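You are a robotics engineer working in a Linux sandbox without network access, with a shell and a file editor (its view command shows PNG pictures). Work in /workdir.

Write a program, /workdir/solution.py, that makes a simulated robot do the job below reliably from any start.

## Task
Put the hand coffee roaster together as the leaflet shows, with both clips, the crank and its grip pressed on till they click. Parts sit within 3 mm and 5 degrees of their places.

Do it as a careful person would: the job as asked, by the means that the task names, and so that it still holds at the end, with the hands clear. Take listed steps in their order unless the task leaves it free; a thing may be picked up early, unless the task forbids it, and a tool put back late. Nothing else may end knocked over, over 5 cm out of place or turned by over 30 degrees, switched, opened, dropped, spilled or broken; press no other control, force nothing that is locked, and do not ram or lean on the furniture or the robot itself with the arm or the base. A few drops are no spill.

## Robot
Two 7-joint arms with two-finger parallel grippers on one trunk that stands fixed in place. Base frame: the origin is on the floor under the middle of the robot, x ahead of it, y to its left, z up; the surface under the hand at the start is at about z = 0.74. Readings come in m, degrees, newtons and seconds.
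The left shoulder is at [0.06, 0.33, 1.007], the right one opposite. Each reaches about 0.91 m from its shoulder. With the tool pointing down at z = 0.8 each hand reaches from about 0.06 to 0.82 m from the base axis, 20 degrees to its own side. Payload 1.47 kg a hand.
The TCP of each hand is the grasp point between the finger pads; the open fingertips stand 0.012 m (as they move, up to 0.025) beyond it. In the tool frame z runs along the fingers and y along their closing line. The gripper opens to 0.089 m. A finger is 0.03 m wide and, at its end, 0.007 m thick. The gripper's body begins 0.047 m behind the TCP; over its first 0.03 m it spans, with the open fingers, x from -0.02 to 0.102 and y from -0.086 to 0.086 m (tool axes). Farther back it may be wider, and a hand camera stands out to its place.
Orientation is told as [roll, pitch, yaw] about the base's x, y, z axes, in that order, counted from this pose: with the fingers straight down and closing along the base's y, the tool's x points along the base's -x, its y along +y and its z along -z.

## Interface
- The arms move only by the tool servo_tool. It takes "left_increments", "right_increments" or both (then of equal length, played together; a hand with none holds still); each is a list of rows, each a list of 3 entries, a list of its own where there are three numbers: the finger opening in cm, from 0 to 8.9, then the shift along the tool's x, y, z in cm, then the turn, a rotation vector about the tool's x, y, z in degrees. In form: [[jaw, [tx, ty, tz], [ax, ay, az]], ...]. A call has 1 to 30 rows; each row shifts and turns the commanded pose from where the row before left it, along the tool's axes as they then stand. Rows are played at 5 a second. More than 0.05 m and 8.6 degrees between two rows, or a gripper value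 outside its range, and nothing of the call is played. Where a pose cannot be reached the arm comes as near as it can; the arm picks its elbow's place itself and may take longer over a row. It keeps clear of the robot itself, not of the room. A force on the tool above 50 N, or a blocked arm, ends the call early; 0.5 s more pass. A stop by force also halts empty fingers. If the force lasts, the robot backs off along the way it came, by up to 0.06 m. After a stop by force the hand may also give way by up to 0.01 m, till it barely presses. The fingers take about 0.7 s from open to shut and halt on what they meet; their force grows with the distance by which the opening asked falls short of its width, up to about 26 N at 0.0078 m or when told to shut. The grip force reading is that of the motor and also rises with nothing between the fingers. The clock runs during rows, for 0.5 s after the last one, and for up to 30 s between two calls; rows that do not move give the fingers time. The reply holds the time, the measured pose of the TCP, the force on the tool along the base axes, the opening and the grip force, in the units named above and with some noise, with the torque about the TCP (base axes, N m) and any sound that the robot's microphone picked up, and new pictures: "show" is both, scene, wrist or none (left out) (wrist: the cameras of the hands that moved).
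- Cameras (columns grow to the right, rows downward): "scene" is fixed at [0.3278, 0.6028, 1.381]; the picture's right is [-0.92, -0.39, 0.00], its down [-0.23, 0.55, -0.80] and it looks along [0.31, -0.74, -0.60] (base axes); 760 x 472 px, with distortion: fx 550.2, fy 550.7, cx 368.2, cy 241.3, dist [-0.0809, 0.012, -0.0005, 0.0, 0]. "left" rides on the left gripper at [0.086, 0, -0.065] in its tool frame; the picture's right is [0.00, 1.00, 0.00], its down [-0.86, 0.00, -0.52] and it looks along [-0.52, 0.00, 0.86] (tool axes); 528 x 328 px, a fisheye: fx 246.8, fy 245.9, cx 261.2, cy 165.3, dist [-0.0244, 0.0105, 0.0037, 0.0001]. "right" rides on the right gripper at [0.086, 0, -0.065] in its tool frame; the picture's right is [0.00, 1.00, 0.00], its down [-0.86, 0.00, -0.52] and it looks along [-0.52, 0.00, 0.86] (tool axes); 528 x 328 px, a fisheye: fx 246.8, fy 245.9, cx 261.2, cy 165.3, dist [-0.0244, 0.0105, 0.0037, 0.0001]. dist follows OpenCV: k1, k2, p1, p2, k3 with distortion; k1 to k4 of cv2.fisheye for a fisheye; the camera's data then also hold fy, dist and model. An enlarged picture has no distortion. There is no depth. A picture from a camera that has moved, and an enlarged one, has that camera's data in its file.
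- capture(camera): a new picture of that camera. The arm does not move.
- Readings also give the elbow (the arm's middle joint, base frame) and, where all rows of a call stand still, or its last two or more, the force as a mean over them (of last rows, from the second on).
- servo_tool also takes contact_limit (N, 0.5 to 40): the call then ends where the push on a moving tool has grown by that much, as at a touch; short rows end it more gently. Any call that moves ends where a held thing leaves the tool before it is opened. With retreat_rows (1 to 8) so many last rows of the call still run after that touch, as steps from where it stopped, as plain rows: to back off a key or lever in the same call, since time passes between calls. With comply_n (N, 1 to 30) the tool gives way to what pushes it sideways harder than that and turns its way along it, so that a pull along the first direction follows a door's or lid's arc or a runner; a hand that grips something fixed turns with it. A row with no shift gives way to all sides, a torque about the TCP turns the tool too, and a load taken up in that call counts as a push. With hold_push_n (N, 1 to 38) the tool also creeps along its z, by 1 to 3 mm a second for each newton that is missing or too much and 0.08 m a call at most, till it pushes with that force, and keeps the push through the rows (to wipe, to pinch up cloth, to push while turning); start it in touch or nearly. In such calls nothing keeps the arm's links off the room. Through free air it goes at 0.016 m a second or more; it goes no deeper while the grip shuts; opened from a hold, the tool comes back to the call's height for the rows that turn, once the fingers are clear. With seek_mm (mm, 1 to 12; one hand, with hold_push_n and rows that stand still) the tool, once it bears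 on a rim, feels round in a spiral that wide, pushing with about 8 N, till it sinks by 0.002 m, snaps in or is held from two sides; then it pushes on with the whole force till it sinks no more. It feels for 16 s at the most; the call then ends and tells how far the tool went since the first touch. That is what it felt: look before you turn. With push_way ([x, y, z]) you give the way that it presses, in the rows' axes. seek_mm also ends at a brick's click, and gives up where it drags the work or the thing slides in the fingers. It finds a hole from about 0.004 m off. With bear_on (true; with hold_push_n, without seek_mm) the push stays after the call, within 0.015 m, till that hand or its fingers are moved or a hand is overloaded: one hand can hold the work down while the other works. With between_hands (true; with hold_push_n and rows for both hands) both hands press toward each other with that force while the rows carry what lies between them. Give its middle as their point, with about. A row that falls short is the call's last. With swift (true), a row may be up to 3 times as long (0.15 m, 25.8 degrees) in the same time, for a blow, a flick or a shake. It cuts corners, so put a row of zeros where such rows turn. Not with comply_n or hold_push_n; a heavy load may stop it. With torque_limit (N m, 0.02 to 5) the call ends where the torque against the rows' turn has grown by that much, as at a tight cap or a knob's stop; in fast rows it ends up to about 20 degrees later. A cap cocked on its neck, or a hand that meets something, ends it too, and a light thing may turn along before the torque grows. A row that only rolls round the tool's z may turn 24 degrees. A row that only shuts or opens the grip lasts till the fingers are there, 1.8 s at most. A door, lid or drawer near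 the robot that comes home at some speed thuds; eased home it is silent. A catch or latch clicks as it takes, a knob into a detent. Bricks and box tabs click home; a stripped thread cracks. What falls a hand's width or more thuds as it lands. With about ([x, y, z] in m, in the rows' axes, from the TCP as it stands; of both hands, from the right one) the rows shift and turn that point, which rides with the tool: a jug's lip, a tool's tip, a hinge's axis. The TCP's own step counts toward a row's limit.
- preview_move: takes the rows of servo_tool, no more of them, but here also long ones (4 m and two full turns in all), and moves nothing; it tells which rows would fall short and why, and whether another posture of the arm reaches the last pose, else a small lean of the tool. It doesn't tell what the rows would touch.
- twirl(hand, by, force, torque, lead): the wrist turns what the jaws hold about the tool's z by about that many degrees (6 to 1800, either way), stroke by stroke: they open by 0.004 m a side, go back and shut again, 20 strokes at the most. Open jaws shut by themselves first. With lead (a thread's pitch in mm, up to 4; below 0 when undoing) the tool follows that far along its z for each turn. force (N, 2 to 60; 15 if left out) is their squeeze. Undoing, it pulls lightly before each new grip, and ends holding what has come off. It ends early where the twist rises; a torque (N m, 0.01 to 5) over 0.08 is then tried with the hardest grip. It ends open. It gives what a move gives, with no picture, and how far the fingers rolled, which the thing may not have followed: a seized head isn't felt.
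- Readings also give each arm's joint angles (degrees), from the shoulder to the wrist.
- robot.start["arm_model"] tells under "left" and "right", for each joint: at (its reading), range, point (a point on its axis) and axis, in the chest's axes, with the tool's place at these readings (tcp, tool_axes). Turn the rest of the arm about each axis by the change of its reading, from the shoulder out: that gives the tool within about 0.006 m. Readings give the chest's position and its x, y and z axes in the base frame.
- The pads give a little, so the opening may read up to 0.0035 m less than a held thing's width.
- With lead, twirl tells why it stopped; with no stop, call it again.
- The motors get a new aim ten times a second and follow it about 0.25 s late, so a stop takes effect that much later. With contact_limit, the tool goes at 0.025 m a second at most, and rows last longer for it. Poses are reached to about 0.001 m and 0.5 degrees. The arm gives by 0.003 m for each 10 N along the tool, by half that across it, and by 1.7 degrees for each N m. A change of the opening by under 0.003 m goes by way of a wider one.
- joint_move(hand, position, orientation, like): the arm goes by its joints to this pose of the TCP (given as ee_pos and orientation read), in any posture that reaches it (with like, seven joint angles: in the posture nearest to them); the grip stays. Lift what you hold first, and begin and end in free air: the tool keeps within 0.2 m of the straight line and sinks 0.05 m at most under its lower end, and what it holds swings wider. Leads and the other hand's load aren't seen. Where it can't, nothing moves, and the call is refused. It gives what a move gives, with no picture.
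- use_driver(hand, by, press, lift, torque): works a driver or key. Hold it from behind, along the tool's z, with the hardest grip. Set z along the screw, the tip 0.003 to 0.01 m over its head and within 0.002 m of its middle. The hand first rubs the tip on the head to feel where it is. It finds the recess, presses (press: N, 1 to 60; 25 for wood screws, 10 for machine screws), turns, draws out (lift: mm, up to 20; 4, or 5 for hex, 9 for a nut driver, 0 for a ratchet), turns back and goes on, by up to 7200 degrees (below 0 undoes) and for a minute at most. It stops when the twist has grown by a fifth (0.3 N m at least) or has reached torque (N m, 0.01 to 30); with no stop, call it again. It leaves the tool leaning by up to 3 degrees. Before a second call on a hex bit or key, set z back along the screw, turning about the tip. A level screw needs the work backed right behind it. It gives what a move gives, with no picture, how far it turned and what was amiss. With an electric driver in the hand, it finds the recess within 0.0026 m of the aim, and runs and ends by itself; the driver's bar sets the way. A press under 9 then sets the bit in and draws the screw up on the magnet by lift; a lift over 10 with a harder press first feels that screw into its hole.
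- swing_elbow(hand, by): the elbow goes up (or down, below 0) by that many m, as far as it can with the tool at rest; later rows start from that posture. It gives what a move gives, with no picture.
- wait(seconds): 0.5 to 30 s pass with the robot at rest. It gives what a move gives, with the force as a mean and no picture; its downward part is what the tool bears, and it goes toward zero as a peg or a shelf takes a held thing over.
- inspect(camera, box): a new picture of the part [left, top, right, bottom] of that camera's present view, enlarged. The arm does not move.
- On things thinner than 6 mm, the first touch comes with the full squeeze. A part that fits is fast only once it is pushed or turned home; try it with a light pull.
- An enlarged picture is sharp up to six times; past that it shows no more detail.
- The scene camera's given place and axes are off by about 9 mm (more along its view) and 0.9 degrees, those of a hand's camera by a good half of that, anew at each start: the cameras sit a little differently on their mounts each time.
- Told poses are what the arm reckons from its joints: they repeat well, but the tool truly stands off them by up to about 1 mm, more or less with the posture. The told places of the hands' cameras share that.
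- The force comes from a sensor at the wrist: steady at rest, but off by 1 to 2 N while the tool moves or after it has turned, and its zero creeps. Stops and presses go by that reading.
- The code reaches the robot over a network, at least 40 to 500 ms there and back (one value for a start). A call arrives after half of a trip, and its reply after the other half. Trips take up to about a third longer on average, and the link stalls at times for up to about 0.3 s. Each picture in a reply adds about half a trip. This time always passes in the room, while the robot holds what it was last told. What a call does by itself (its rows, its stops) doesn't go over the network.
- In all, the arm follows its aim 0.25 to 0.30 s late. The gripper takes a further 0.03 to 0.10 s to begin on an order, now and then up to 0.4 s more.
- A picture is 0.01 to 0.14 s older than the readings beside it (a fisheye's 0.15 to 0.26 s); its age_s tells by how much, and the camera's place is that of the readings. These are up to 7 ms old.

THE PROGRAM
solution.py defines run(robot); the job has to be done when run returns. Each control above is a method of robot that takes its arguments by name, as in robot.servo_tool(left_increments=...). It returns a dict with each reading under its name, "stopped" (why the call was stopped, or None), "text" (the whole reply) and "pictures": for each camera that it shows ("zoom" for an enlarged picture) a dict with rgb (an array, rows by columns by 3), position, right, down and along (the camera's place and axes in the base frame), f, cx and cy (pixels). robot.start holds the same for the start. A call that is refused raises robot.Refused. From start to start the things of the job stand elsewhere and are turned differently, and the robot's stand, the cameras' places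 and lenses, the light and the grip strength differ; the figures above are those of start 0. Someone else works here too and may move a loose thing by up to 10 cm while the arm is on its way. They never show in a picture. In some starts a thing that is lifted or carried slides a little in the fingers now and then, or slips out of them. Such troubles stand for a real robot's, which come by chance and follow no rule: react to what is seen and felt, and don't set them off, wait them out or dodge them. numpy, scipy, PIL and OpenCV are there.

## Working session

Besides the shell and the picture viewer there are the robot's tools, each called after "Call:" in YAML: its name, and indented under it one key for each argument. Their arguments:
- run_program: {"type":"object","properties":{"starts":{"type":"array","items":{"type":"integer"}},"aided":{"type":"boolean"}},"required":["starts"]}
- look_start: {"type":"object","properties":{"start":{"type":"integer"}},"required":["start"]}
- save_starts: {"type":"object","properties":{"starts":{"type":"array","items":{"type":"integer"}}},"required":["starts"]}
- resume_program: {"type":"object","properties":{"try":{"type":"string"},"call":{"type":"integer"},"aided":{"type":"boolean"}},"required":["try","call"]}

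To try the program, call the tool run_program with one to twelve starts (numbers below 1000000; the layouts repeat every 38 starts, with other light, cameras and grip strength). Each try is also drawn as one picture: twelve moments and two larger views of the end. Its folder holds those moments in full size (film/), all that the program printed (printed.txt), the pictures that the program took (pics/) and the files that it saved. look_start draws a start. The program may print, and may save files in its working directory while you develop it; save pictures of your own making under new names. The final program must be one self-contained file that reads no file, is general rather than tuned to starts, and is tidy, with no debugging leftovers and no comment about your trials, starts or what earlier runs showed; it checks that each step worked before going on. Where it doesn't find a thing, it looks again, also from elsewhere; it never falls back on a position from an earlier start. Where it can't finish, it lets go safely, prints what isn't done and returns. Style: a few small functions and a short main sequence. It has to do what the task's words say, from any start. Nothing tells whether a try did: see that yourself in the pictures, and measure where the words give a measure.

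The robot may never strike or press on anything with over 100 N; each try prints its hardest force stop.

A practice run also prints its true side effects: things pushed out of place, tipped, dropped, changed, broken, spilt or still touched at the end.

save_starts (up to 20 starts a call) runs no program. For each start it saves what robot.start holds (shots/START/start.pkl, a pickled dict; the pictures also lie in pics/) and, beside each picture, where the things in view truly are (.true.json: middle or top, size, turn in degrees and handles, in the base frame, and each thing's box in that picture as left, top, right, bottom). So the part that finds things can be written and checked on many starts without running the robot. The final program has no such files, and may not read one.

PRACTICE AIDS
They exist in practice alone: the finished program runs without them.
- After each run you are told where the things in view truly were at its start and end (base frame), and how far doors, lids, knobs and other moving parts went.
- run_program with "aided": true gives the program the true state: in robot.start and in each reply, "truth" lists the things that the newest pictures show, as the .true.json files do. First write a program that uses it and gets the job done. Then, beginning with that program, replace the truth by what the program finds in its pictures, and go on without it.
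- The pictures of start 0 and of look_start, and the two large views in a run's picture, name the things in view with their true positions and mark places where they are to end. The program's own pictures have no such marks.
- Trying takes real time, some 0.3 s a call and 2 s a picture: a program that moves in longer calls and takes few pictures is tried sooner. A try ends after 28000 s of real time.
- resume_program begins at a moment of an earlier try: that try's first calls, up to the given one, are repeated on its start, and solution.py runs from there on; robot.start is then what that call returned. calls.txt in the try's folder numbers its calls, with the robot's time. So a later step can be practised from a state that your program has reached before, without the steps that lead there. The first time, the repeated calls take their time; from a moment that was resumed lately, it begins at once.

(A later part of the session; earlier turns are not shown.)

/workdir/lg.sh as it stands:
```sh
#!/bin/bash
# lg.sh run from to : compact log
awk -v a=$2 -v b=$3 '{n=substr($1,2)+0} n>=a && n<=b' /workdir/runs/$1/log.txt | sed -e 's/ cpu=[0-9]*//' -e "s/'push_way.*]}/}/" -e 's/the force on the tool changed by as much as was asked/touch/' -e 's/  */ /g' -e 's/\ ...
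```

```bash
cd /workdir
W=170 ./lg.sh 017_start55 442 545 | grep -v "servo\|joint" | head -60; echo; W=170 ./lg.sh 017_start55 442 450; for a in "18 232 243" "47 250 261" "19 128 139" "38 128 140" "18 612 623"; do set -- $a; echo == $1; W=170 ./lg.sh 017_start$1 $2 $3; done
```

```text
[442 t=980] REG 135 tie base 9 moved [-0.1 0.2 0. 0. 0. 0.1] at [490. -21. 754.] sup 0.49
[442 t=980] REG 136 check_seated wind shield 1 moved [0.5 0.1 0. 0.3 0.4 0.2] at [455. -20.7 775.8] sup 0.66
[442 t=980] astray [-0.1 0.5 0. ]
[442 t=980] TRUE wind shield minus believed [1. 1.7 0.2] tilt 0 yaw -90 -90
[442 t=980] ===== (9, 'bearing block')
[442 t=980] plan bearing block right w 15.0 grasp [0. -0. 29.9 0. -0. 180. ] posture [373.2 30.4 -95.5]
[445 t=990] APP 137 confirm bearing block 1 views 0.43 at [495.7 -222.9 747.7] up 1.00 moved [-0.4 -0.2 -0.1]
[449 t=996] TROUBLE close_on<close_on<pick_up<take : the fingers hold 0 mm instead of 15 mm
[451 t=999] LOCATE base [490. -21. 754.] true [(array([491., -20., 754.]), 0)]
[457 t=1012] APP 138 find_again base 3 views 0.45 at [490. -20.6 800.4] up 1.00 moved [0.1 0.4 -0.9]
[457 t=1012] TRUE base minus believed [1. 0.6 0.9] tilt 0 yaw -90 -90
[457 t=1012] LOCATE bearing block [495.7 -222.9 747.7] true [(array([440., -214., 748.]), 0), (array([707., -179., 748.]), 0)]
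[463 t=1027] APP 139 find_again bearing block 3 views 0.00 at [493.5 -231.1 747.7] up 1.00 moved [-2.1 -8.2 -0. ]
[463 t=1027] APP 140 find bearing block 3 views 0.38 at [439.1 -213.9 747.5] up 1.00 moved [-0.9 0.1 -0. ]
[463 t=1027] APP 141 find bearing block 3 views 0.33 at [442.1 -217.2 747.5] up 1.00 moved [-1.9 2.8 -0. ]
[463 t=1027] APP 142 find bearing block 3 views 0.00 at [564.1 13.2 747.5] up 1.00 moved [-1.9 -0.8 -0.1]
[463 t=1027] APP 143 find bearing block 3 views 0.00 at [433.4 -40.3 747.6] up 1.00 moved [1.4 -2.3 0. ]
[463 t=1027] APP 144 find bearing block 3 views 0.00 at [562.9 -10.2 747.6] up 1.00 moved [-1.1 1.8 0. ]
[463 t=1027] APP 145 find bearing block 3 views 0.00 at [546.5 8.4 747.5] up 1.00 moved [0.5 -3.6 -0. ]
[463 t=1027] APP 146 find bearing block 3 views 0.00 at [409.3 -67.1 747.6] up 1.00 moved [3.3 0.9 0. ]
[463 t=1027] APP 147 find bearing block 3 views 0.00 at [567. 32.2 747.5] up 1.00 moved [-1. -1.8 -0. ]
[463 t=1027] APP 148 find bearing block 3 views 0.00 at [546.8 -1. 747.5] up 1.00 moved [-1.2 3. -0. ]
[463 t=1027] APP 149 find bearing block 3 views 0.00 at [428.6 31.1 747.6] up 1.00 moved [2.6 3.1 0. ]
[463 t=1027] APP 150 find bearing block 3 views 0.54 at [266.6 -49.8 747.6] up 1.00 moved [-3.4 2.2 0. ]
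[463 t=1027] APP 151 find bearing block 3 views 0.00 at [432. -80.8 747.6] up 1.00 moved [4. -0.8 0. ]
[463 t=1027] TRUE bearing block minus believed [173.4 -164.2 0.4] tilt 0 yaw -49 115
[463 t=1027] plan bearing block left w 15.0 grasp [-0. 0. 29.9 0. -0. 180. ] posture [356.5 29.1 -3.4]
[466 t=1041] APP 152 confirm bearing block 1 views 0.00 at [264.1 -47.8 747.6] up 1.00 moved [-2.5 2. -0. ]
[470 t=1046] TROUBLE close_on<close_on<pick_up<take : the fingers hold 0 mm instead of 15 mm
[472 t=1049] LOCATE base [490. -20.6 753.1] true [(array([491., -20., 754.]), 0)]
[479 t=1067] APP 153 find_again base 3 views 0.45 at [490.1 -20.3 800.6] up 1.00 moved [0.1 0.2 0.2]
[479 t=1067] TRUE base minus believed [0.9 0.3 0.7] tilt 0 yaw -90 -90
[479 t=1067] LOCATE bearing block [266.6 -49.8 747.6] true [(array([440., -214., 748.]), 0), (array([707., -179., 748.]), 0)]
[485 t=1083] APP 154 find_again bearing block 3 views 0.00 at [258.4 -48.6 747.6] up 1.00 moved [-8.2 1.2 -0. ]
[485 t=1083] APP 155 find bearing block 3 views 0.36 at [440.7 -213.8 747.6] up 1.00 moved [0.7 0.2 0. ]
[485 t=1083] APP 156 find bearing block 3 views 0.26 at [449.7 -227.7 747.5] up 1.00 moved [1.7 0.3 -0. ]
[485 t=1083] APP 157 find bearing block 3 views 0.23 at [445.4 -212.5 747.6] up 1.00 moved [-0.6 -0.5 0. ]
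[485 t=1083] APP 158 find bearing block 3 views 0.60 at [452. -277.7 747.6] up 1.00 moved [-0. 0.3 0. ]
[485 t=1083] APP 159 find bearing block 3 views 0.52 at [507.8 104.1 747.6] up 1.00 moved [3.8 2.1 0. ]
[485 t=1083] APP 160 find bearing block 3 views 0.00 at [516.3 70.9 747.6] up 1.00 moved [-1.7 -3.1 0. ]
[485 t=1083] APP 161 find bearing block 3 views 0.11 at [406.8 -264. 747.6] up 1.00 moved [0.8 -0. 0. ]
[485 t=1083] APP 162 find bearing block 3 views 0.42 at [473.9 103.7 747.6] up 1.00 moved [3.9 1.7 0. ]
[485 t=1083] APP 163 find bearing block 3 views 0.00 at [491.1 64.4 747.5] up 1.00 moved [3.1 -3.6 -0. ]
[485 t=1083] APP 164 find bearing block 3 views 0.23 at [506.1 -230.1 747.6] up 1.00 moved [2.1 -4.1 0. ]
[485 t=1083] APP 165 find bearing block 3 views 0.00 at [417.6 -140.8 747.6] up 1.00 moved [1.6 1.2 0.1]
[485 t=1083] APP 166 find bearing block 3 views 0.00 at [454.6 -114.2 747.5] up 1.00 moved [-1.4 1.8 -0. ]
[485 t=1083] TRUE bearing block minus believed [-12. 63.7 0.4] tilt 0 yaw -49 137
[485 t=1083] plan bearing block right w 15.0 grasp [3.4 -0. 31.6 15.7 -0. 179.3] posture [352.6 37.6 -37.2]
[489 t=1100] APP 167 confirm bearing block 1 views 0.00 at [454.5 -278.4 747.6] up 1.00 moved [2.6 -0.7 -0. ]
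[493 t=1106] TROUBLE close_on<close_on<pick_up<take : the fingers hold 0 mm instead of 15 mm
[495 t=1109] LOCATE base [490.1 -20.3 753.3] true [(array([491., -20., 754.]), 0)]
[501 t=1122] APP 168 find_again base 3 views 0.45 at [490.1 -20.6 800.1] up 1.00 moved [-0.1 -0.2 -0.5]
[501 t=1122] TRUE base minus believed [0.9 0.6 1.2] tilt 0 yaw -90 -90
[501 t=1122] LOCATE bearing block [452. -277.7 747.6] true [(array([440., -214., 748.]), 0), (array([707., -179., 748.]), 0)]
[507 t=1138] APP 169 find_again bearing block 3 views 0.00 at [444. -284.7 747.6] up 1.00 moved [-8. -7. 0.]
[507 t=1138] APP 170 find bearing block 3 views 0.36 at [439. -213.7 747.5] up 1.00 moved [-1. 0.3 -0. ]
[507 t=1138] APP 171 find bearing block 3 views 0.27 at [442.2 -217.5 747.5] up 1.00 moved [0.2 2.5 -0.1]
[507 t=1138] APP 172 find bearing block 3 views 0.09 at [446.4 -211.3 747.5] up 1.00 moved [0.4 0.7 -0. ]
[507 t=1138] APP 173 find bearing block 3 views 0.00 at [671.9 -287.7 747.5] up 1.00 moved [-0.1 0.3 -0. ]
[507 t=1138] APP 174 find bearing block 3 views 0.00 at [685.6 -180.9 747.6] up 1.00 moved [3.6 1.1 0. ]

[442 t=980] REG 135 tie base 9 moved [-0.1 0.2 0. 0. 0. 0.1] at [490. -21. 754.] sup 0.49
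[442 t=980] REG 136 check_seated wind shield 1 moved [0.5 0.1 0. 0.3 0.4 0.2] at [455. -20.7 775.8] sup 0.66
[442 t=980] astray [-0.1 0.5 0. ]
[442 t=980] TRUE wind shield minus believed [1. 1.7 0.2] tilt 0 yaw -90 -90
[442 t=980] ===== (9, 'bearing block')
[442 t=980] plan bearing block right w 15.0 grasp [0. -0. 29.9 0. -0. 180. ] posture [373.2 30.4 -95.5]
[443 t=987] servo l 17 p [311.5 420.2 999.8] [0. -0.1 141.3] F [0.1 -0.3 -0.1] gap 7.5 0.0 
[444 t=990] servo r 11 p [495.8 -222.6 825.6] [-0.2 -0.1 98.4] F [0.2 0.4 -0.3] gap 23.1 0.0 
[445 t=990] APP 137 confirm bearing block 1 views 0.43 at [495.7 -222.9 747.7] up 1.00 moved [-0.4 -0.2 -0.1]
[446 t=991] servo r 2 p [496. -222.6 792.2] [0.2 0.3 97.6] F [0.7 0.4 -0.3] gap 23.1 0.1 
[447 t=993] servo r 6 {cl: 5} p [495.4 -222.8 769.6] [0. -0.1 97.6] F [-0.2 0. 0.4] gap 23.1 0.0 
[448 t=994] servo r 2 p [495.4 -222.8 769.8] [-0.1 -0.1 97.6] F [-0.2 0.1 0.3] gap 23.1 0.1 
[449 t=996] servo r 2 p [495.4 -222.8 769.8] [-0.1 -0.1 97.6] F [-0.1 0. 0.4] gap 0.0 21.2 
[449 t=996] TROUBLE close_on<close_on<pick_up<take : the fingers hold 0 mm instead of 15 mm
[450 t=997] servo r 2 p [495.4 -222.8 769.8] [-0.1 -0.1 97.6] F [-0.1 0. 0.2] gap 18.9 0.0 
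== 18
[232 t=593] servo l 2 p [606. 42.7 809.1] [0.1 -0.1 -178.2] F [0.1 0.1 -0.1] gap 48.0 0.1 
[233 t=594] servo l 5 p [605.7 42.9 864.2] [0.1 -0.1 -178.2] F [0.1 0.1 -0.1] gap 48.0 0.1 
[235 t=594] REG 90 tie base 4 moved [-0.2 -0. 0. 0. 0. 0. ] at [604.6 42.2 754. ] sup 0.61
[235 t=594] REG 91 check_seated flame ring 1 moved [0.4 -0.3 -0.4 -0. 0.2 0. ] at [605. 41.9 782.6] sup 0.65
[235 t=594] astray [0.3 0.4 0. ]
[235 t=594] TRUE flame ring minus believed [1. 1.1 0. ] tilt 0 yaw 105 -88
[235 t=594] ===== (4, 'snuffer lid')
[235 t=594] plan snuffer lid right w 15.9 grasp [-0. -0. 35.9 -0. -0. -150. ] posture [592.2 56.8 -96.7]
[236 t=601] servo l 17 p [310.4 420.5 998.7] [0. -0.1 -130.8] F [0.3 0.2 -0.3] gap 48.0 0.1 
[237 t=604] servo r 11 p [680.3 -83.2 831.1] [-0.1 0. 104.9] F [0.5 -0.3 0.1] gap 23.5 0.1 
[238 t=604] APP 92 confirm snuffer lid 1 views 0.55 at [681.2 -83.1 750.7] up 1.00 moved [0.4 0.3 -0.2]
[239 t=606] servo r 2 p [681.1 -83.7 798.5] [-0.1 0. 104.8] F [0.6 0. 0.2] gap 23.5 0.0 
[240 t=608] servo r 6 {cl: 5} p [681.3 -83. 775.7] [-0.1 0. 105.3] F [0.2 0.1 0. ] gap 23.5 0.0 
[241 t=609] servo r 2 p [681.4 -82.5 776.6] [0.2 0. 105.2] F [0. 0.2 0.2] gap 23.5 0.1 
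[242 t=610] servo r 2 p [681.3 -82.4 776.4] [0.2 0. 105.2] F [-0.2 0.3 -0.1] gap 0.0 22.7 
[242 t=610] TROUBLE close_on<close_on<pick_up<take : the fingers hold 0 mm instead of 16 mm
[243 t=612] servo r 2 p [681.3 -82.4 776.4] [0.2 0. 105.2] F [-0.2 0.4 0. ] gap 19.9 0.0 
== 47
[250 t=679] servo l 2 p [536.4 38.6 787.6] [0. 0.1 -170.1] F [0.1 0. 0.1] gap 47.7 0.2 
[251 t=681] servo l 5 p [536.7 38.2 842.7] [0. 0.1 -170.1] F [0.1 0.1 0. ] gap 47.7 0.1 
[253 t=681] REG 93 tie base 2 moved [0. 0.3 0. 0. 0. -0. ] at [536.8 39.6 754. ] sup 0.55
[253 t=681] REG 94 check_seated burner cup 1 moved [0.3 -0.1 -0.1 -0. -0.1 -0. ] at [537.1 39.5 767.9] sup 0.78
[253 t=681] astray [0.1 0.2 0. ]
[253 t=681] TRUE burner cup minus believed [0.9 -1.5 0. ] tilt 0 yaw 88 -80
[253 t=681] ===== (2, 'wick')
[253 t=681] plan wick left w 32.8 grasp [-0. 0. 34.9 -0. -0. -105. ] posture [416.2 34.6 22.9]
[254 t=687] servo r 13 p [309.5 -420.5 999.8] [0.1 -0.1 52.4] F [-3.8 0.9 -0.4] gap 88.8 0.0 
[255 t=690] servo l 11 p [547. 262.6 829.6] [0.2 -0.2 -164.9] F [-0.1 0. 0.2] gap 40.5 0.0 
[256 t=690] APP 95 confirm wick 1 views 0.71 at [548.4 262.5 748.4] up 1.00 moved [1.1 0.4 0.1]
[257 t=692] servo l 2 p [548.7 262.6 796.5] [-0.3 0.3 -164.9] F [0.3 0.5 0. ] gap 40.5 0.1 
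[258 t=694] servo l 6 {cl: 5} p [547.5 262.2 774.6] [0.2 -0.2 -164.9] F [-0.4 0. 0.1] gap 40.5 0.0 
[259 t=695] servo l 2 p [549. 262.7 774.9] [-0.2 -0.3 -165.4] F [0. 0. 0.] gap 40.5 0.0 
[260 t=696] servo l 2 p [548.9 262.6 774.9] [-0.3 0.2 -165.4] F [-0.4 0.1 0.1] gap 0.0 19.3 
[260 t=696] TROUBLE close_on<close_on<pick_up<take : the fingers hold 0 mm instead of 33 mm
[261 t=698] servo l 2 p [548.9 262.6 774.9] [-0.3 0.2 -165.4] F [-0.4 0. 0.2] gap 36.9 0.1 
== 19
[128 t=386] servo l 15 p [590.1 -47.9 900.1] [0.2 0.1 179.8] F [-1.8 4.9 4.7] gap 88.4 0.0 
[130 t=390] servo l 18 p [522.2 -52.8 900.1] [0.1 0. -89.8] F [-2.1 3.5 3.5] gap 88.4 0.1 
[131 t=390] REG 61 calibrate_on_base base 1 moved [2.1 0.9 1.7 0.2 -0.4 0.1] at [546.5 -74.1 755.7] sup 0.72
[131 t=390] REG 62 calibrate_on_base base 1 moved [1.1 1.5 1.5 0.4 0.1 0.1] at [545.5 -73.5 755.5] sup 0.79
[131 t=390] REG 63 calibrate_on_base base 1 moved [0.3 0.7 1.2 0.2 0.5 0. ] at [544.7 -74.2 755.2] sup 0.77
[131 t=390] REG 64 calibrate_on_base base 1 moved [0.4 -0.2 0.9 -0.2 0.1 0. ] at [544.8 -75.2 754.8] sup 0.76
[131 t=390] corr [[-3.32, 0.36, -5.19, 0.67, 0.45, 0.25], [0.58, 0.74, 2.93, 0.39, 0.38, 0.28]] base [545.4 -74.3 740. ] -78.09410657033705
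[131 t=390] ===== (0, 'chaff pan')
[131 t=390] plan chaff pan right w 58.0 grasp [0. 0. 36.6 0. -0. 0. ] posture [626.7 65. -2.9]
[132 t=396] servo l 18 p [309.1 419.4 1001.1] [0.1 -0.1 -40.5] F [-1.5 1.6 2.2] gap 88.4 0.1 
[133 t=402] servo r 27 p [694.1 -30.7 829.4] [0.1 -0.4 -157.8] F [1.4 -2.5 -2.3] gap 66.0 0.1 
[134 t=402] APP 65 confirm chaff pan 1 views 0.55 at [695.7 -30.9 750.4] up 1.00 moved [0. 0.3 -0.8]
[135 t=404] servo r 2 p [696.1 -31.3 797.9] [0.1 0. -157.8] F [1.6 -2.6 -2. ] gap 66.0 0.2 
[136 t=406] servo r 6 {cl: 5} p [696.1 -30.5 776. ] [0.1 0. -157.8] F [-0.1 -0.2 -0.2] gap 66.0 0.0 
[137 t=407] servo r 2 p [696. -30.5 776.1] [0.1 0. -157.8] F [-0.2 -0.1 0. ] gap 66.0 0.1 
[138 t=408] servo r 2 p [695.6 -30.9 775.9] [0. 0. -157.7] F [0. -0.6 -0.1] gap 2.6 25.7 
[138 t=408] TROUBLE close_on<close_on<pick_up<take : the fingers hold 3 mm instead of 58 mm
[139 t=410] servo r 2 p [695.6 -30.6 776. ] [0. 0. -157.7] F [-0.1 -0.3 -0.3] gap 62.0 0.0 
== 38
[128 t=391] servo r 10 p [560. -112.7 898.8] [0.2 0. -10. ] F [0.1 0.1 0. ] gap 88.5 0.0 
[130 t=395] servo r 16 p [608.1 -72.1 899.2] [0.1 0.1 -90.1] F [0.1 0.8 0.9] gap 88.5 0.0 
[132 t=399] servo r 15 p [660.3 -109.3 897.8] [-0.2 -0.1 -170. ] F [-0.1 1.3 1.5] gap 88.5 0.1 
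[134 t=403] servo r 18 p [595.8 -121. 897.8] [0.1 0. 100.1] F [0. 0.8 0.9] gap 88.5 0.0 
[135 t=403] REG 41 calibrate_on_base base 1 moved [0.2 -0. 0.8 0. -0. -0.1] at [609.9 -96. 753.2] sup 0.70
[135 t=403] REG 42 calibrate_on_base base 1 moved [0.4 0.3 1.1 0.2 0.3 -0.2] at [610.1 -95.6 753.5] sup 0.69
[135 t=403] REG 43 calibrate_on_base base 1 moved [0.5 0.1 0.6 0.1 -0.2 -0.2] at [610.2 -95.8 753. ] sup 0.66
[135 t=403] REG 44 calibrate_on_base base 1 moved [0.7 -0.1 1.3 -0.1 0.2 -0.1] at [610.4 -96.1 753.6] sup 0.73
[135 t=403] plan base right w 82.2 grasp [-0. 0. 27. -0. -0. -0.] posture [522. 44.9 -112.4]
[136 t=407] servo r 7 p [610.6 -95.7 821.6] [-0.1 0.1 90.5] F [-0.2 0.7 1. ] gap 88.5 0.0 
[137 t=407] APP 45 confirm base 1 views 0.53 at [610.3 -96.4 753.5] up 1.00 moved [0.1 -0.4 -0.4]
[138 t=409] servo r 2 p [611.1 -97.2 789.1] [-0.2 0.1 90.5] F [-0.2 0.9 1.1] gap 88.5 0.1 
[139 t=410] servo r 6 {cl: 5} p [610.3 -96.3 780.1] [0.1 0.1 90.5] F [-0.1 -0.3 0.8] gap 88.9 0.3 STOP stopped in row 4 (right hand): touch; 
[139 t=410] TROUBLE close_on<close_on<pick_up<set_up_base : the fingers met something on their way
[139 t=410] LOCATE base [610.3 -96.4 753.5] true [(array([582., -44., 754.]), 0)]
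[140 t=413] servo r 9 p [618.5 -119.7 955.4] [0. -0.1 110.3] F [-0.1 0. 0.1] gap 88.5 0.0 
== 18
[612 t=1321] REG 210 tie base 14 moved [0. -0.4 0. 0. 0. -0.1] at [605.3 41.6 753.2] sup 0.42
[612 t=1321] REG 211 seen_grasp clip 1 moved [0.1 -2. -2.4 0.9 0.1 0. ] at [607.7 -20.2 873. ] sup 0.53
[612 t=1321] GOAL [607.1 -25.2 889.7] [-0.7 -0.8 -88.2] slide [-2.3 0. 2.6 -0. 1. -0. ]
[613 t=1324] servo r 2 p [607.1 -24.6 902.3] [0.4 -1.2 -88.1] F [0. 0.1 -0.5] gap 43.9 27.9 
[614 t=1326] servo r 9 {cl: 3.5} p [608.3 -24.8 889.7] [0. -0.8 -88.5] F [0.3 0.1 -0.3] gap 43.9 28.2 STOP heard: snap | stopped in row 9 (right hand): touch; 
[614 t=1326] inserted; short 0.0 clicked True
[615 t=1327] servo r 2 p [608.3 -24.7 889.7] [0. -0.8 -88.5] F [0.1 -0.2 0.2] gap 48.0 0.0 
[616 t=1329] servo r 5 p [607.7 -25.7 945. ] [-0.1 -0.8 -88.5] F [0. -0.1 0.2] gap 48.0 0.0 
[616 t=1329] astray [-0.3 0.2 0. ]
[616 t=1329] TRUE clip minus believed [-0.5 1. 1.7] tilt 0 yaw 2 2
[616 t=1329] ===== (14, 'crank')
[616 t=1329] plan crank right w 20 grasp [-3.7 0. 32.1 15.7 -0. -179.3] posture [523.8 50. -117.3]
[617 t=1335] servo l 20 p [309.3 419.8 999.7] [0. 0. 79.8] F [0.1 0.2 -0.1] gap 88.3 0.0 
[618 t=1342] servo r 30 p [602.7 -110.4 827.5] [0.1 10. 95.9] F [0.1 0. 0.3] gap 28.1 0.1 
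[619 t=1343] servo r 1 p [602.7 -110.4 827.6] [0.1 10. 95.9] F [0.1 0. 0.1] gap 28.1 0.0 
[620 t=1343] APP 212 confirm crank 1 views 0.53 at [605.3 -132.4 753.8] up 1.00 moved [0.5 -0.7 -0. ]
[621 t=1345] servo r 2 p [602.7 -111.5 794.4] [0. 10. 96.4] F [0.2 -0.1 -0.1] gap 28.1 0.1 
[622 t=1347] servo r 6 {cl: 5} p [604. -109.9 779. ] [-0.3 9.6 96.5] F [-0.6 -0.4 0.1] gap 28.1 0.1 STOP stopped in row 6 (right hand): touch; 
[622 t=1347] TROUBLE close_on<close_on<pick_up<take : the fingers met something on their way
[622 t=1347] LOCATE base [605.3 41.6 753.2] true [(array([605., 43., 754.]), 0)]
[623 t=1351] servo r 17 p [310.3 -418.5 1000.7] [-0.3 0.2 43.9] F [0.1 0.1 -0.2] gap 28.1 0.1 
```

```bash
cd /workdir && wc -l src/*.py && cat build.sh && cat src/e_hand.py
```

```text
   264 src/a_geom.py
   119 src/b_parts.py
   180 src/c_view.py
   173 src/d_find.py
   102 src/d_hunt.py
   241 src/e_hand.py
   186 src/f_plan.py
   178 src/g_look.py
   471 src/h_steps.py
   251 src/z_dev.py
    58 src/z_drop.py
  2223 total
#!/bin/bash
# [EXTRA=src/z_drop.py] build.sh [final | state.pkl [until]]
cd /workdir
if [ "$1" = final ]; then cat src/[a-h]_*.py > solution.py; else
cat src/[a-h]_*.py src/z_dev.py $EXTRA > solution.py
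echo "_RESUME, _UNTIL = '$1', ${2:-None}" >> solution.py; [ -n "$CHANCE" ] && echo "_S['chance'] = $CHANCE" >> solution.py; fi
python3 -m py_compile solution.py && python3 -m pyflakes solution.py 2>/dev/null | head


# ---------------------------------------------------------------- the arms

WIDE = 88.9


class Hand:
    """An arm. taken: the held thing's pose in the hand when it was picked up. grasp: that pose as last seen."""

    def __init__(self, robot, side):
        self.robot, self.side, self.reply = robot, side, robot.start
        self.sign = 1 if side == 'left' else -1
        self.opening, self.correction, self.matches = WIDE, np.eye(4), []
        self.held, self.width, self.taken, self.grasp, self.clicked = None, 0, None, None, False

    @property
    def pose(self):
        axes = Rotation.from_euler('xyz', self.reply[f'{self.side}_orientation'], degrees=True).as_matrix()
        return frame(1000 * np.array(self.reply[f'{self.side}_ee_pos']), axes) @ DOWN

    @property
    def gap(self):
        return 1000 * self.reply[f'{self.side}_finger_gap']

    @property
    def force(self):
        return np.array(self.reply[f'{self.side}_ft_force'])

    @property
    def twisted(self):
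        return abs(self.reply[f'{self.side}_joint angles'][2]) > 35

    def ask(self, control, **arguments):
        try:
            return getattr(self.robot, control)(**arguments)
        except self.robot.Refused as refusal:
            raise Trouble(f'refused: {refusal}') from None

    def posture(self, poses):
        """With the elbow up: the stretch from shoulder to wrist, the wrist's bend, and the last joint's spin."""
        axis = poses[..., :3, 2]
        wrist = flange = poses[..., :3, 3] - 247 * axis - (60, 330 * self.sign, 1007)
        for _ in range(5):
            stretch = norm(wrist, axis=-1)
            elbow = np.arccos(np.clip((stretch ** 2 + 351 ** 2 - 298 ** 2) / (2 * 351 * stretch), -1, 1))
            slope = (np.arcsin(wrist[..., 2] / stretch) - elbow - np.radians(12.7))[..., None]
            forearm = unit(wrist * (1, 1, 0)) * np.cos(slope) + np.sin(slope) * (0, 0, 1)
            side = unit(forearm - axis * dot(forearm, axis)[..., None])
            wrist = flange - 76 * side
        bend = angle(forearm, axis) * np.sign(dot(side, unit(wrist * (1, 1, 0))) + 0.5)
        return stretch, bend, np.degrees(np.arctan2(dot(side, poses[..., :3, 1]), dot(side, poses[..., :3, 0])))

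    def strain(self, poses):
        """What it costs to hold these poses; infinite where the arm cannot."""
        stretch, bend, spin = self.posture(poses)
        able = (stretch > 230) & (stretch < 636) & (bend > 14) & (bend < 150) & (abs(spin) < 163)
        able &= poses[..., 1, 3] * self.sign > -180
        return np.where(able, ((stretch - 440) / 190) ** 4 + (spin / 160) ** 6 + (18 / bend) ** 4, np.inf)

    def bones(self, pose):
        """Points along the middle of the hand and the forearm."""
        flange = apply(pose, (0, 0, -247))
        elbow = (flange + (60, 330 * self.sign, 1007)) / 2 + (0, 0, 200)
        return np.r_[np.linspace(apply(pose, (0, 0, -90)), flange, 5), np.linspace(flange, elbow, 8)]

    def spun(self, pose, spin):
        return pose @ turn(z=self.posture(pose)[2] - spin)

    def play(self, poses, rests=0, **options):
        """Sends the hand through the poses, one to a row; tells whether nothing stopped it."""
        steps = [offset(inv(a) @ b) for a, b in zip([self.pose, *poses], poses)] + [np.zeros(6)] * rests
        rows = [[self.opening / 10, (step[:3] / 10).tolist(), step[3:].tolist()] for step in steps]
        for some in batches(rows, 30):
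            self.reply = self.ask('servo_tool', **{f'{self.side}_increments': some}, **options)
            self.clicked |= 'snap' in self.reply['text']
            if self.reply['stopped']:
                return False
        return True

    def move(self, *goals, pace=42, rests=1, **options):
        poses = [p for a, b in zip([self.pose, *goals], goals) for p in steps_between(a, b, pace)]
        return self.play(poses, rests, **options)

    def set_opening(self, opening):
        self.opening = min(opening, WIDE)
        self.play([], rests=2)

    def unfold(self, pose):
        """Goes to the pose by the joints, into the posture with the elbow up."""
        x, y = pose[:2, 3] - (60, 330 * self.sign)
        like = [-self.sign * np.degrees(np.arctan2(y, x)), -20, 0, 140, 0, 60, self.sign * self.posture(pose)[2]]
        angles = Rotation.from_matrix((pose @ DOWN)[:3, :3]).as_euler('xyz', degrees=True)
        self.reply = self.ask('joint_move', hand=self.side, position=(pose[:3, 3] / 1000).tolist(),
                              orientation=angles.tolist(), like=[float(a) for a in like])

    def look(self, point, radius):
        """An enlarged picture of what lies within this radius of the point."""
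        lens = self.robot.start['pictures'][self.side]
        ray = apply(inv(self.pose @ MOUNT), point)
        centre = lens['f'] * np.arctan2(norm(ray[:2]), ray[2]) * unit(ray[:2]) + (lens['cx'], lens['cy'])
        half = np.clip(lens['f'] * np.arctan2(radius, norm(ray)), 44, 150)
        centre = np.clip(centre, half, np.array(lens['rgb'].shape[1::-1]) - half)
        reply = self.ask('inspect', camera=self.side, box=np.r_[centre - half, centre + half].astype(int).tolist())
        return View(reply['pictures']['zoom'], self.gap, self.correction)


class Bench:
    """The two hands, and all that is known of the table. mounting: whether what is held is held right for its seat."""

    def __init__(self, robot):
        self.hands = [Hand(robot, side) for side in ('left', 'right')]
        self.things, self.base, self.located, self.mounting = [], None, None, False
        self.ground, self.table = np.full(CELLS[::-1], TABLE + 1.5, np.float32), None

    @property
    def clicked(self):
        return any(hand.clicked for hand in self.hands)

    def other(self, hand):
        return self.hands[hand is self.hands[0]]

    def one(self, part):
        return next(thing for thing in self.things if thing.shape is part)

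    def family(self, thing):
        """The thing with all that it holds."""
        return [thing, *[other for other in self.things if other.holder is thing]]

    def whole(self, thing):
        """The shape of the thing with all that it holds."""
        return thing.shape.laden(*[(held.shape, tuple(offset(inv(thing.pose) @ held.pose).round(2)))
                                   for held in self.family(thing)[1:]])

    def rest(self, things):
        return [other for other in self.things if other not in things]

    def carry(self, thing, pose):
        """Notes that the thing has this pose, and that what it holds has gone along."""
        motion = pose @ inv(thing.pose)
        for member in self.family(thing):
            member.pose = motion @ member.pose

    def heights(self, without):
        heights = self.ground.copy()
        for thing in self.rest(without):
            for solid in thing.shape.solids:
                (left, near), (right, far) = [cells_at(f(apply(thing.pose, solid.corners), 0)) for f in (np.min, np.max)]
                cells = np.s_[near:far + 1, left:right + 1]
                starts = apply(inv(thing.pose), np.c_[XS[cells].ravel(), YS[cells].ravel(), np.full(XS[cells].size, 2e3)])
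                tops = 2e3 - solid.first_hit(starts, -thing.pose[2:3, :3])
                heights[cells] = np.maximum(heights[cells], tops.reshape(XS[cells].shape))
        return heights


def widened(heights, margin):
    return cv2.dilate(heights, cv2.getStructuringElement(cv2.MORPH_ELLIPSE, (2 * int(margin / CELL) + 1,) * 2))


def route(bench, hand, goal):
    """Poses on the way to the goal, raised over all that stands in between; the last joint keeps off its stop."""
    start, held = hand.pose, [hand.held] if hand.held else []
    spins, way = hand.posture(np.array([start, goal]))[2], goal[:3, 3] - start[:3, 3]
    swing = unit(np.cross(start[:3, 2], goal[:3, 2])) * angle(start[:3, 2], goal[:3, 2])
    count = int(max(norm(way) / 36, np.hypot(norm(swing), spins[1] - spins[0]) / 7)) + 2
    poses = np.array([hand.spun(shift(*start[:3, 3] + s * way) @ turn(*s * swing) @ frame(axes=start[:3, :3]),
                                spins[0] + s * (spins[1] - spins[0])) for s in np.linspace(0, 1, count)])
    points = np.concatenate([gripper(0, WIDE)[::3], *[apply(hand.grasp, t.shape.points[::5]) for t in held]])
    points = apply(poses, points)
    heights = np.maximum(widened(bench.heights(held), 20), TABLE + 25)
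    lifts = np.maximum((value_under(points, heights) + 18 - points[..., 2]).max(1), 0)
    poses[:, 2, 3] += maximum_filter1d(lifts, 3)
    return [*poses, goal]


def travel(bench, hand, goal):
    hand.move(*route(bench, hand, goal), pace=48, rests=2)
    check_hold(hand)
    if norm(offset(inv(goal) @ hand.pose)) > 4 and not hand.reply['stopped']:
        hand.move(goal, rests=2)
    if norm(offset(inv(goal) @ hand.pose)) > 4:
        raise Trouble(f'the {hand.side} hand does not get to its place')


def check_hold(hand):
    """Notes where the thing in the hand is, if there is one."""
    if thing := hand.held:
        thing.pose = hand.pose @ hand.grasp
        if hand.gap < 1:
            hand.held = None
            raise Trouble(f'the {thing.shape.name} has slipped out of the fingers')


def park(bench, hand):
    """Takes the hand out of the other's way, and its elbow back up."""
    place = shift(310, 420 * hand.sign, 1000) @ DOWN
    place = hand.spun(place, np.clip(hand.posture(hand.pose)[2], -120, 120))
    if norm(hand.pose[:3, 3] - place[:3, 3]) > 20:
        hand.move(*route(bench, hand, place), pace=48)
        check_hold(hand)
    for pose in (place, hand.spun(shift(420, 380 * hand.sign, 1000) @ DOWN, 0)):
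        if hand.twisted or norm(offset(inv(place) @ hand.pose)) > 20:
            with suppress(Trouble):
                hand.unfold(pose)
    if hand.pose[1, 3] * hand.sign < 330:
        raise Trouble(f'the {hand.side} hand does not get out of the way')


BEARINGS = np.array([turn(z=yaw) @ turn(y=pitch) @ DOWN @ shift(*-MOUNT[:3, 3])
                     for pitch in (0, 15, 30, 45) for yaw in range(0, 360, 10)])


def vantages(bench, hand, eyes, target):
    """For those of these eyes that the hand's camera can get to: the handiest pose with the target in view, and its cost."""
    heights, found = widened(bench.heights([]), 25), []
    for eye in eyes:
        poses = shift(*eye) @ BEARINGS
        aside = angle((poses @ MOUNT)[:, :3, 2], unit(np.subtract(target, eye)))
        costs = hand.strain(poses) + np.where(aside < 35, (aside / 18) ** 2, np.inf) + 8 * (1 + poses[:, 2, 2])
        costs += abs(hand.posture(poses)[2] - hand.posture(hand.pose)[2]) / 200
        points = apply(poses[costs.argmin()], gripper(0, WIDE)[::3])
        if costs.min() < np.inf and (points[:, 2] > value_under(points, heights) + 25).all():
            found.append((poses[costs.argmin()], costs.min()))
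    return found


def is_clear(hand, pose, other):
    return cdist(hand.bones(pose), other.bones(other.pose)).min() > 210


def tour(bench, hand, eyes, target, radius):
    """Views of the target from those of these eyes that the hand gets to."""
    poses, views = [pose for pose, _ in vantages(bench, hand, eyes, target)], []
    for pose in sorted(poses, key=lambda pose: hand.posture(pose)[2], reverse=bool(hand.posture(hand.pose)[2] > 0)):
        park(bench, bench.other(hand))
        if is_clear(hand, pose, bench.other(hand)):
            with suppress(Trouble):
                hand.opening = WIDE
                travel(bench, hand, pose)
                views.append(hand.look(target, radius))
    return views
```

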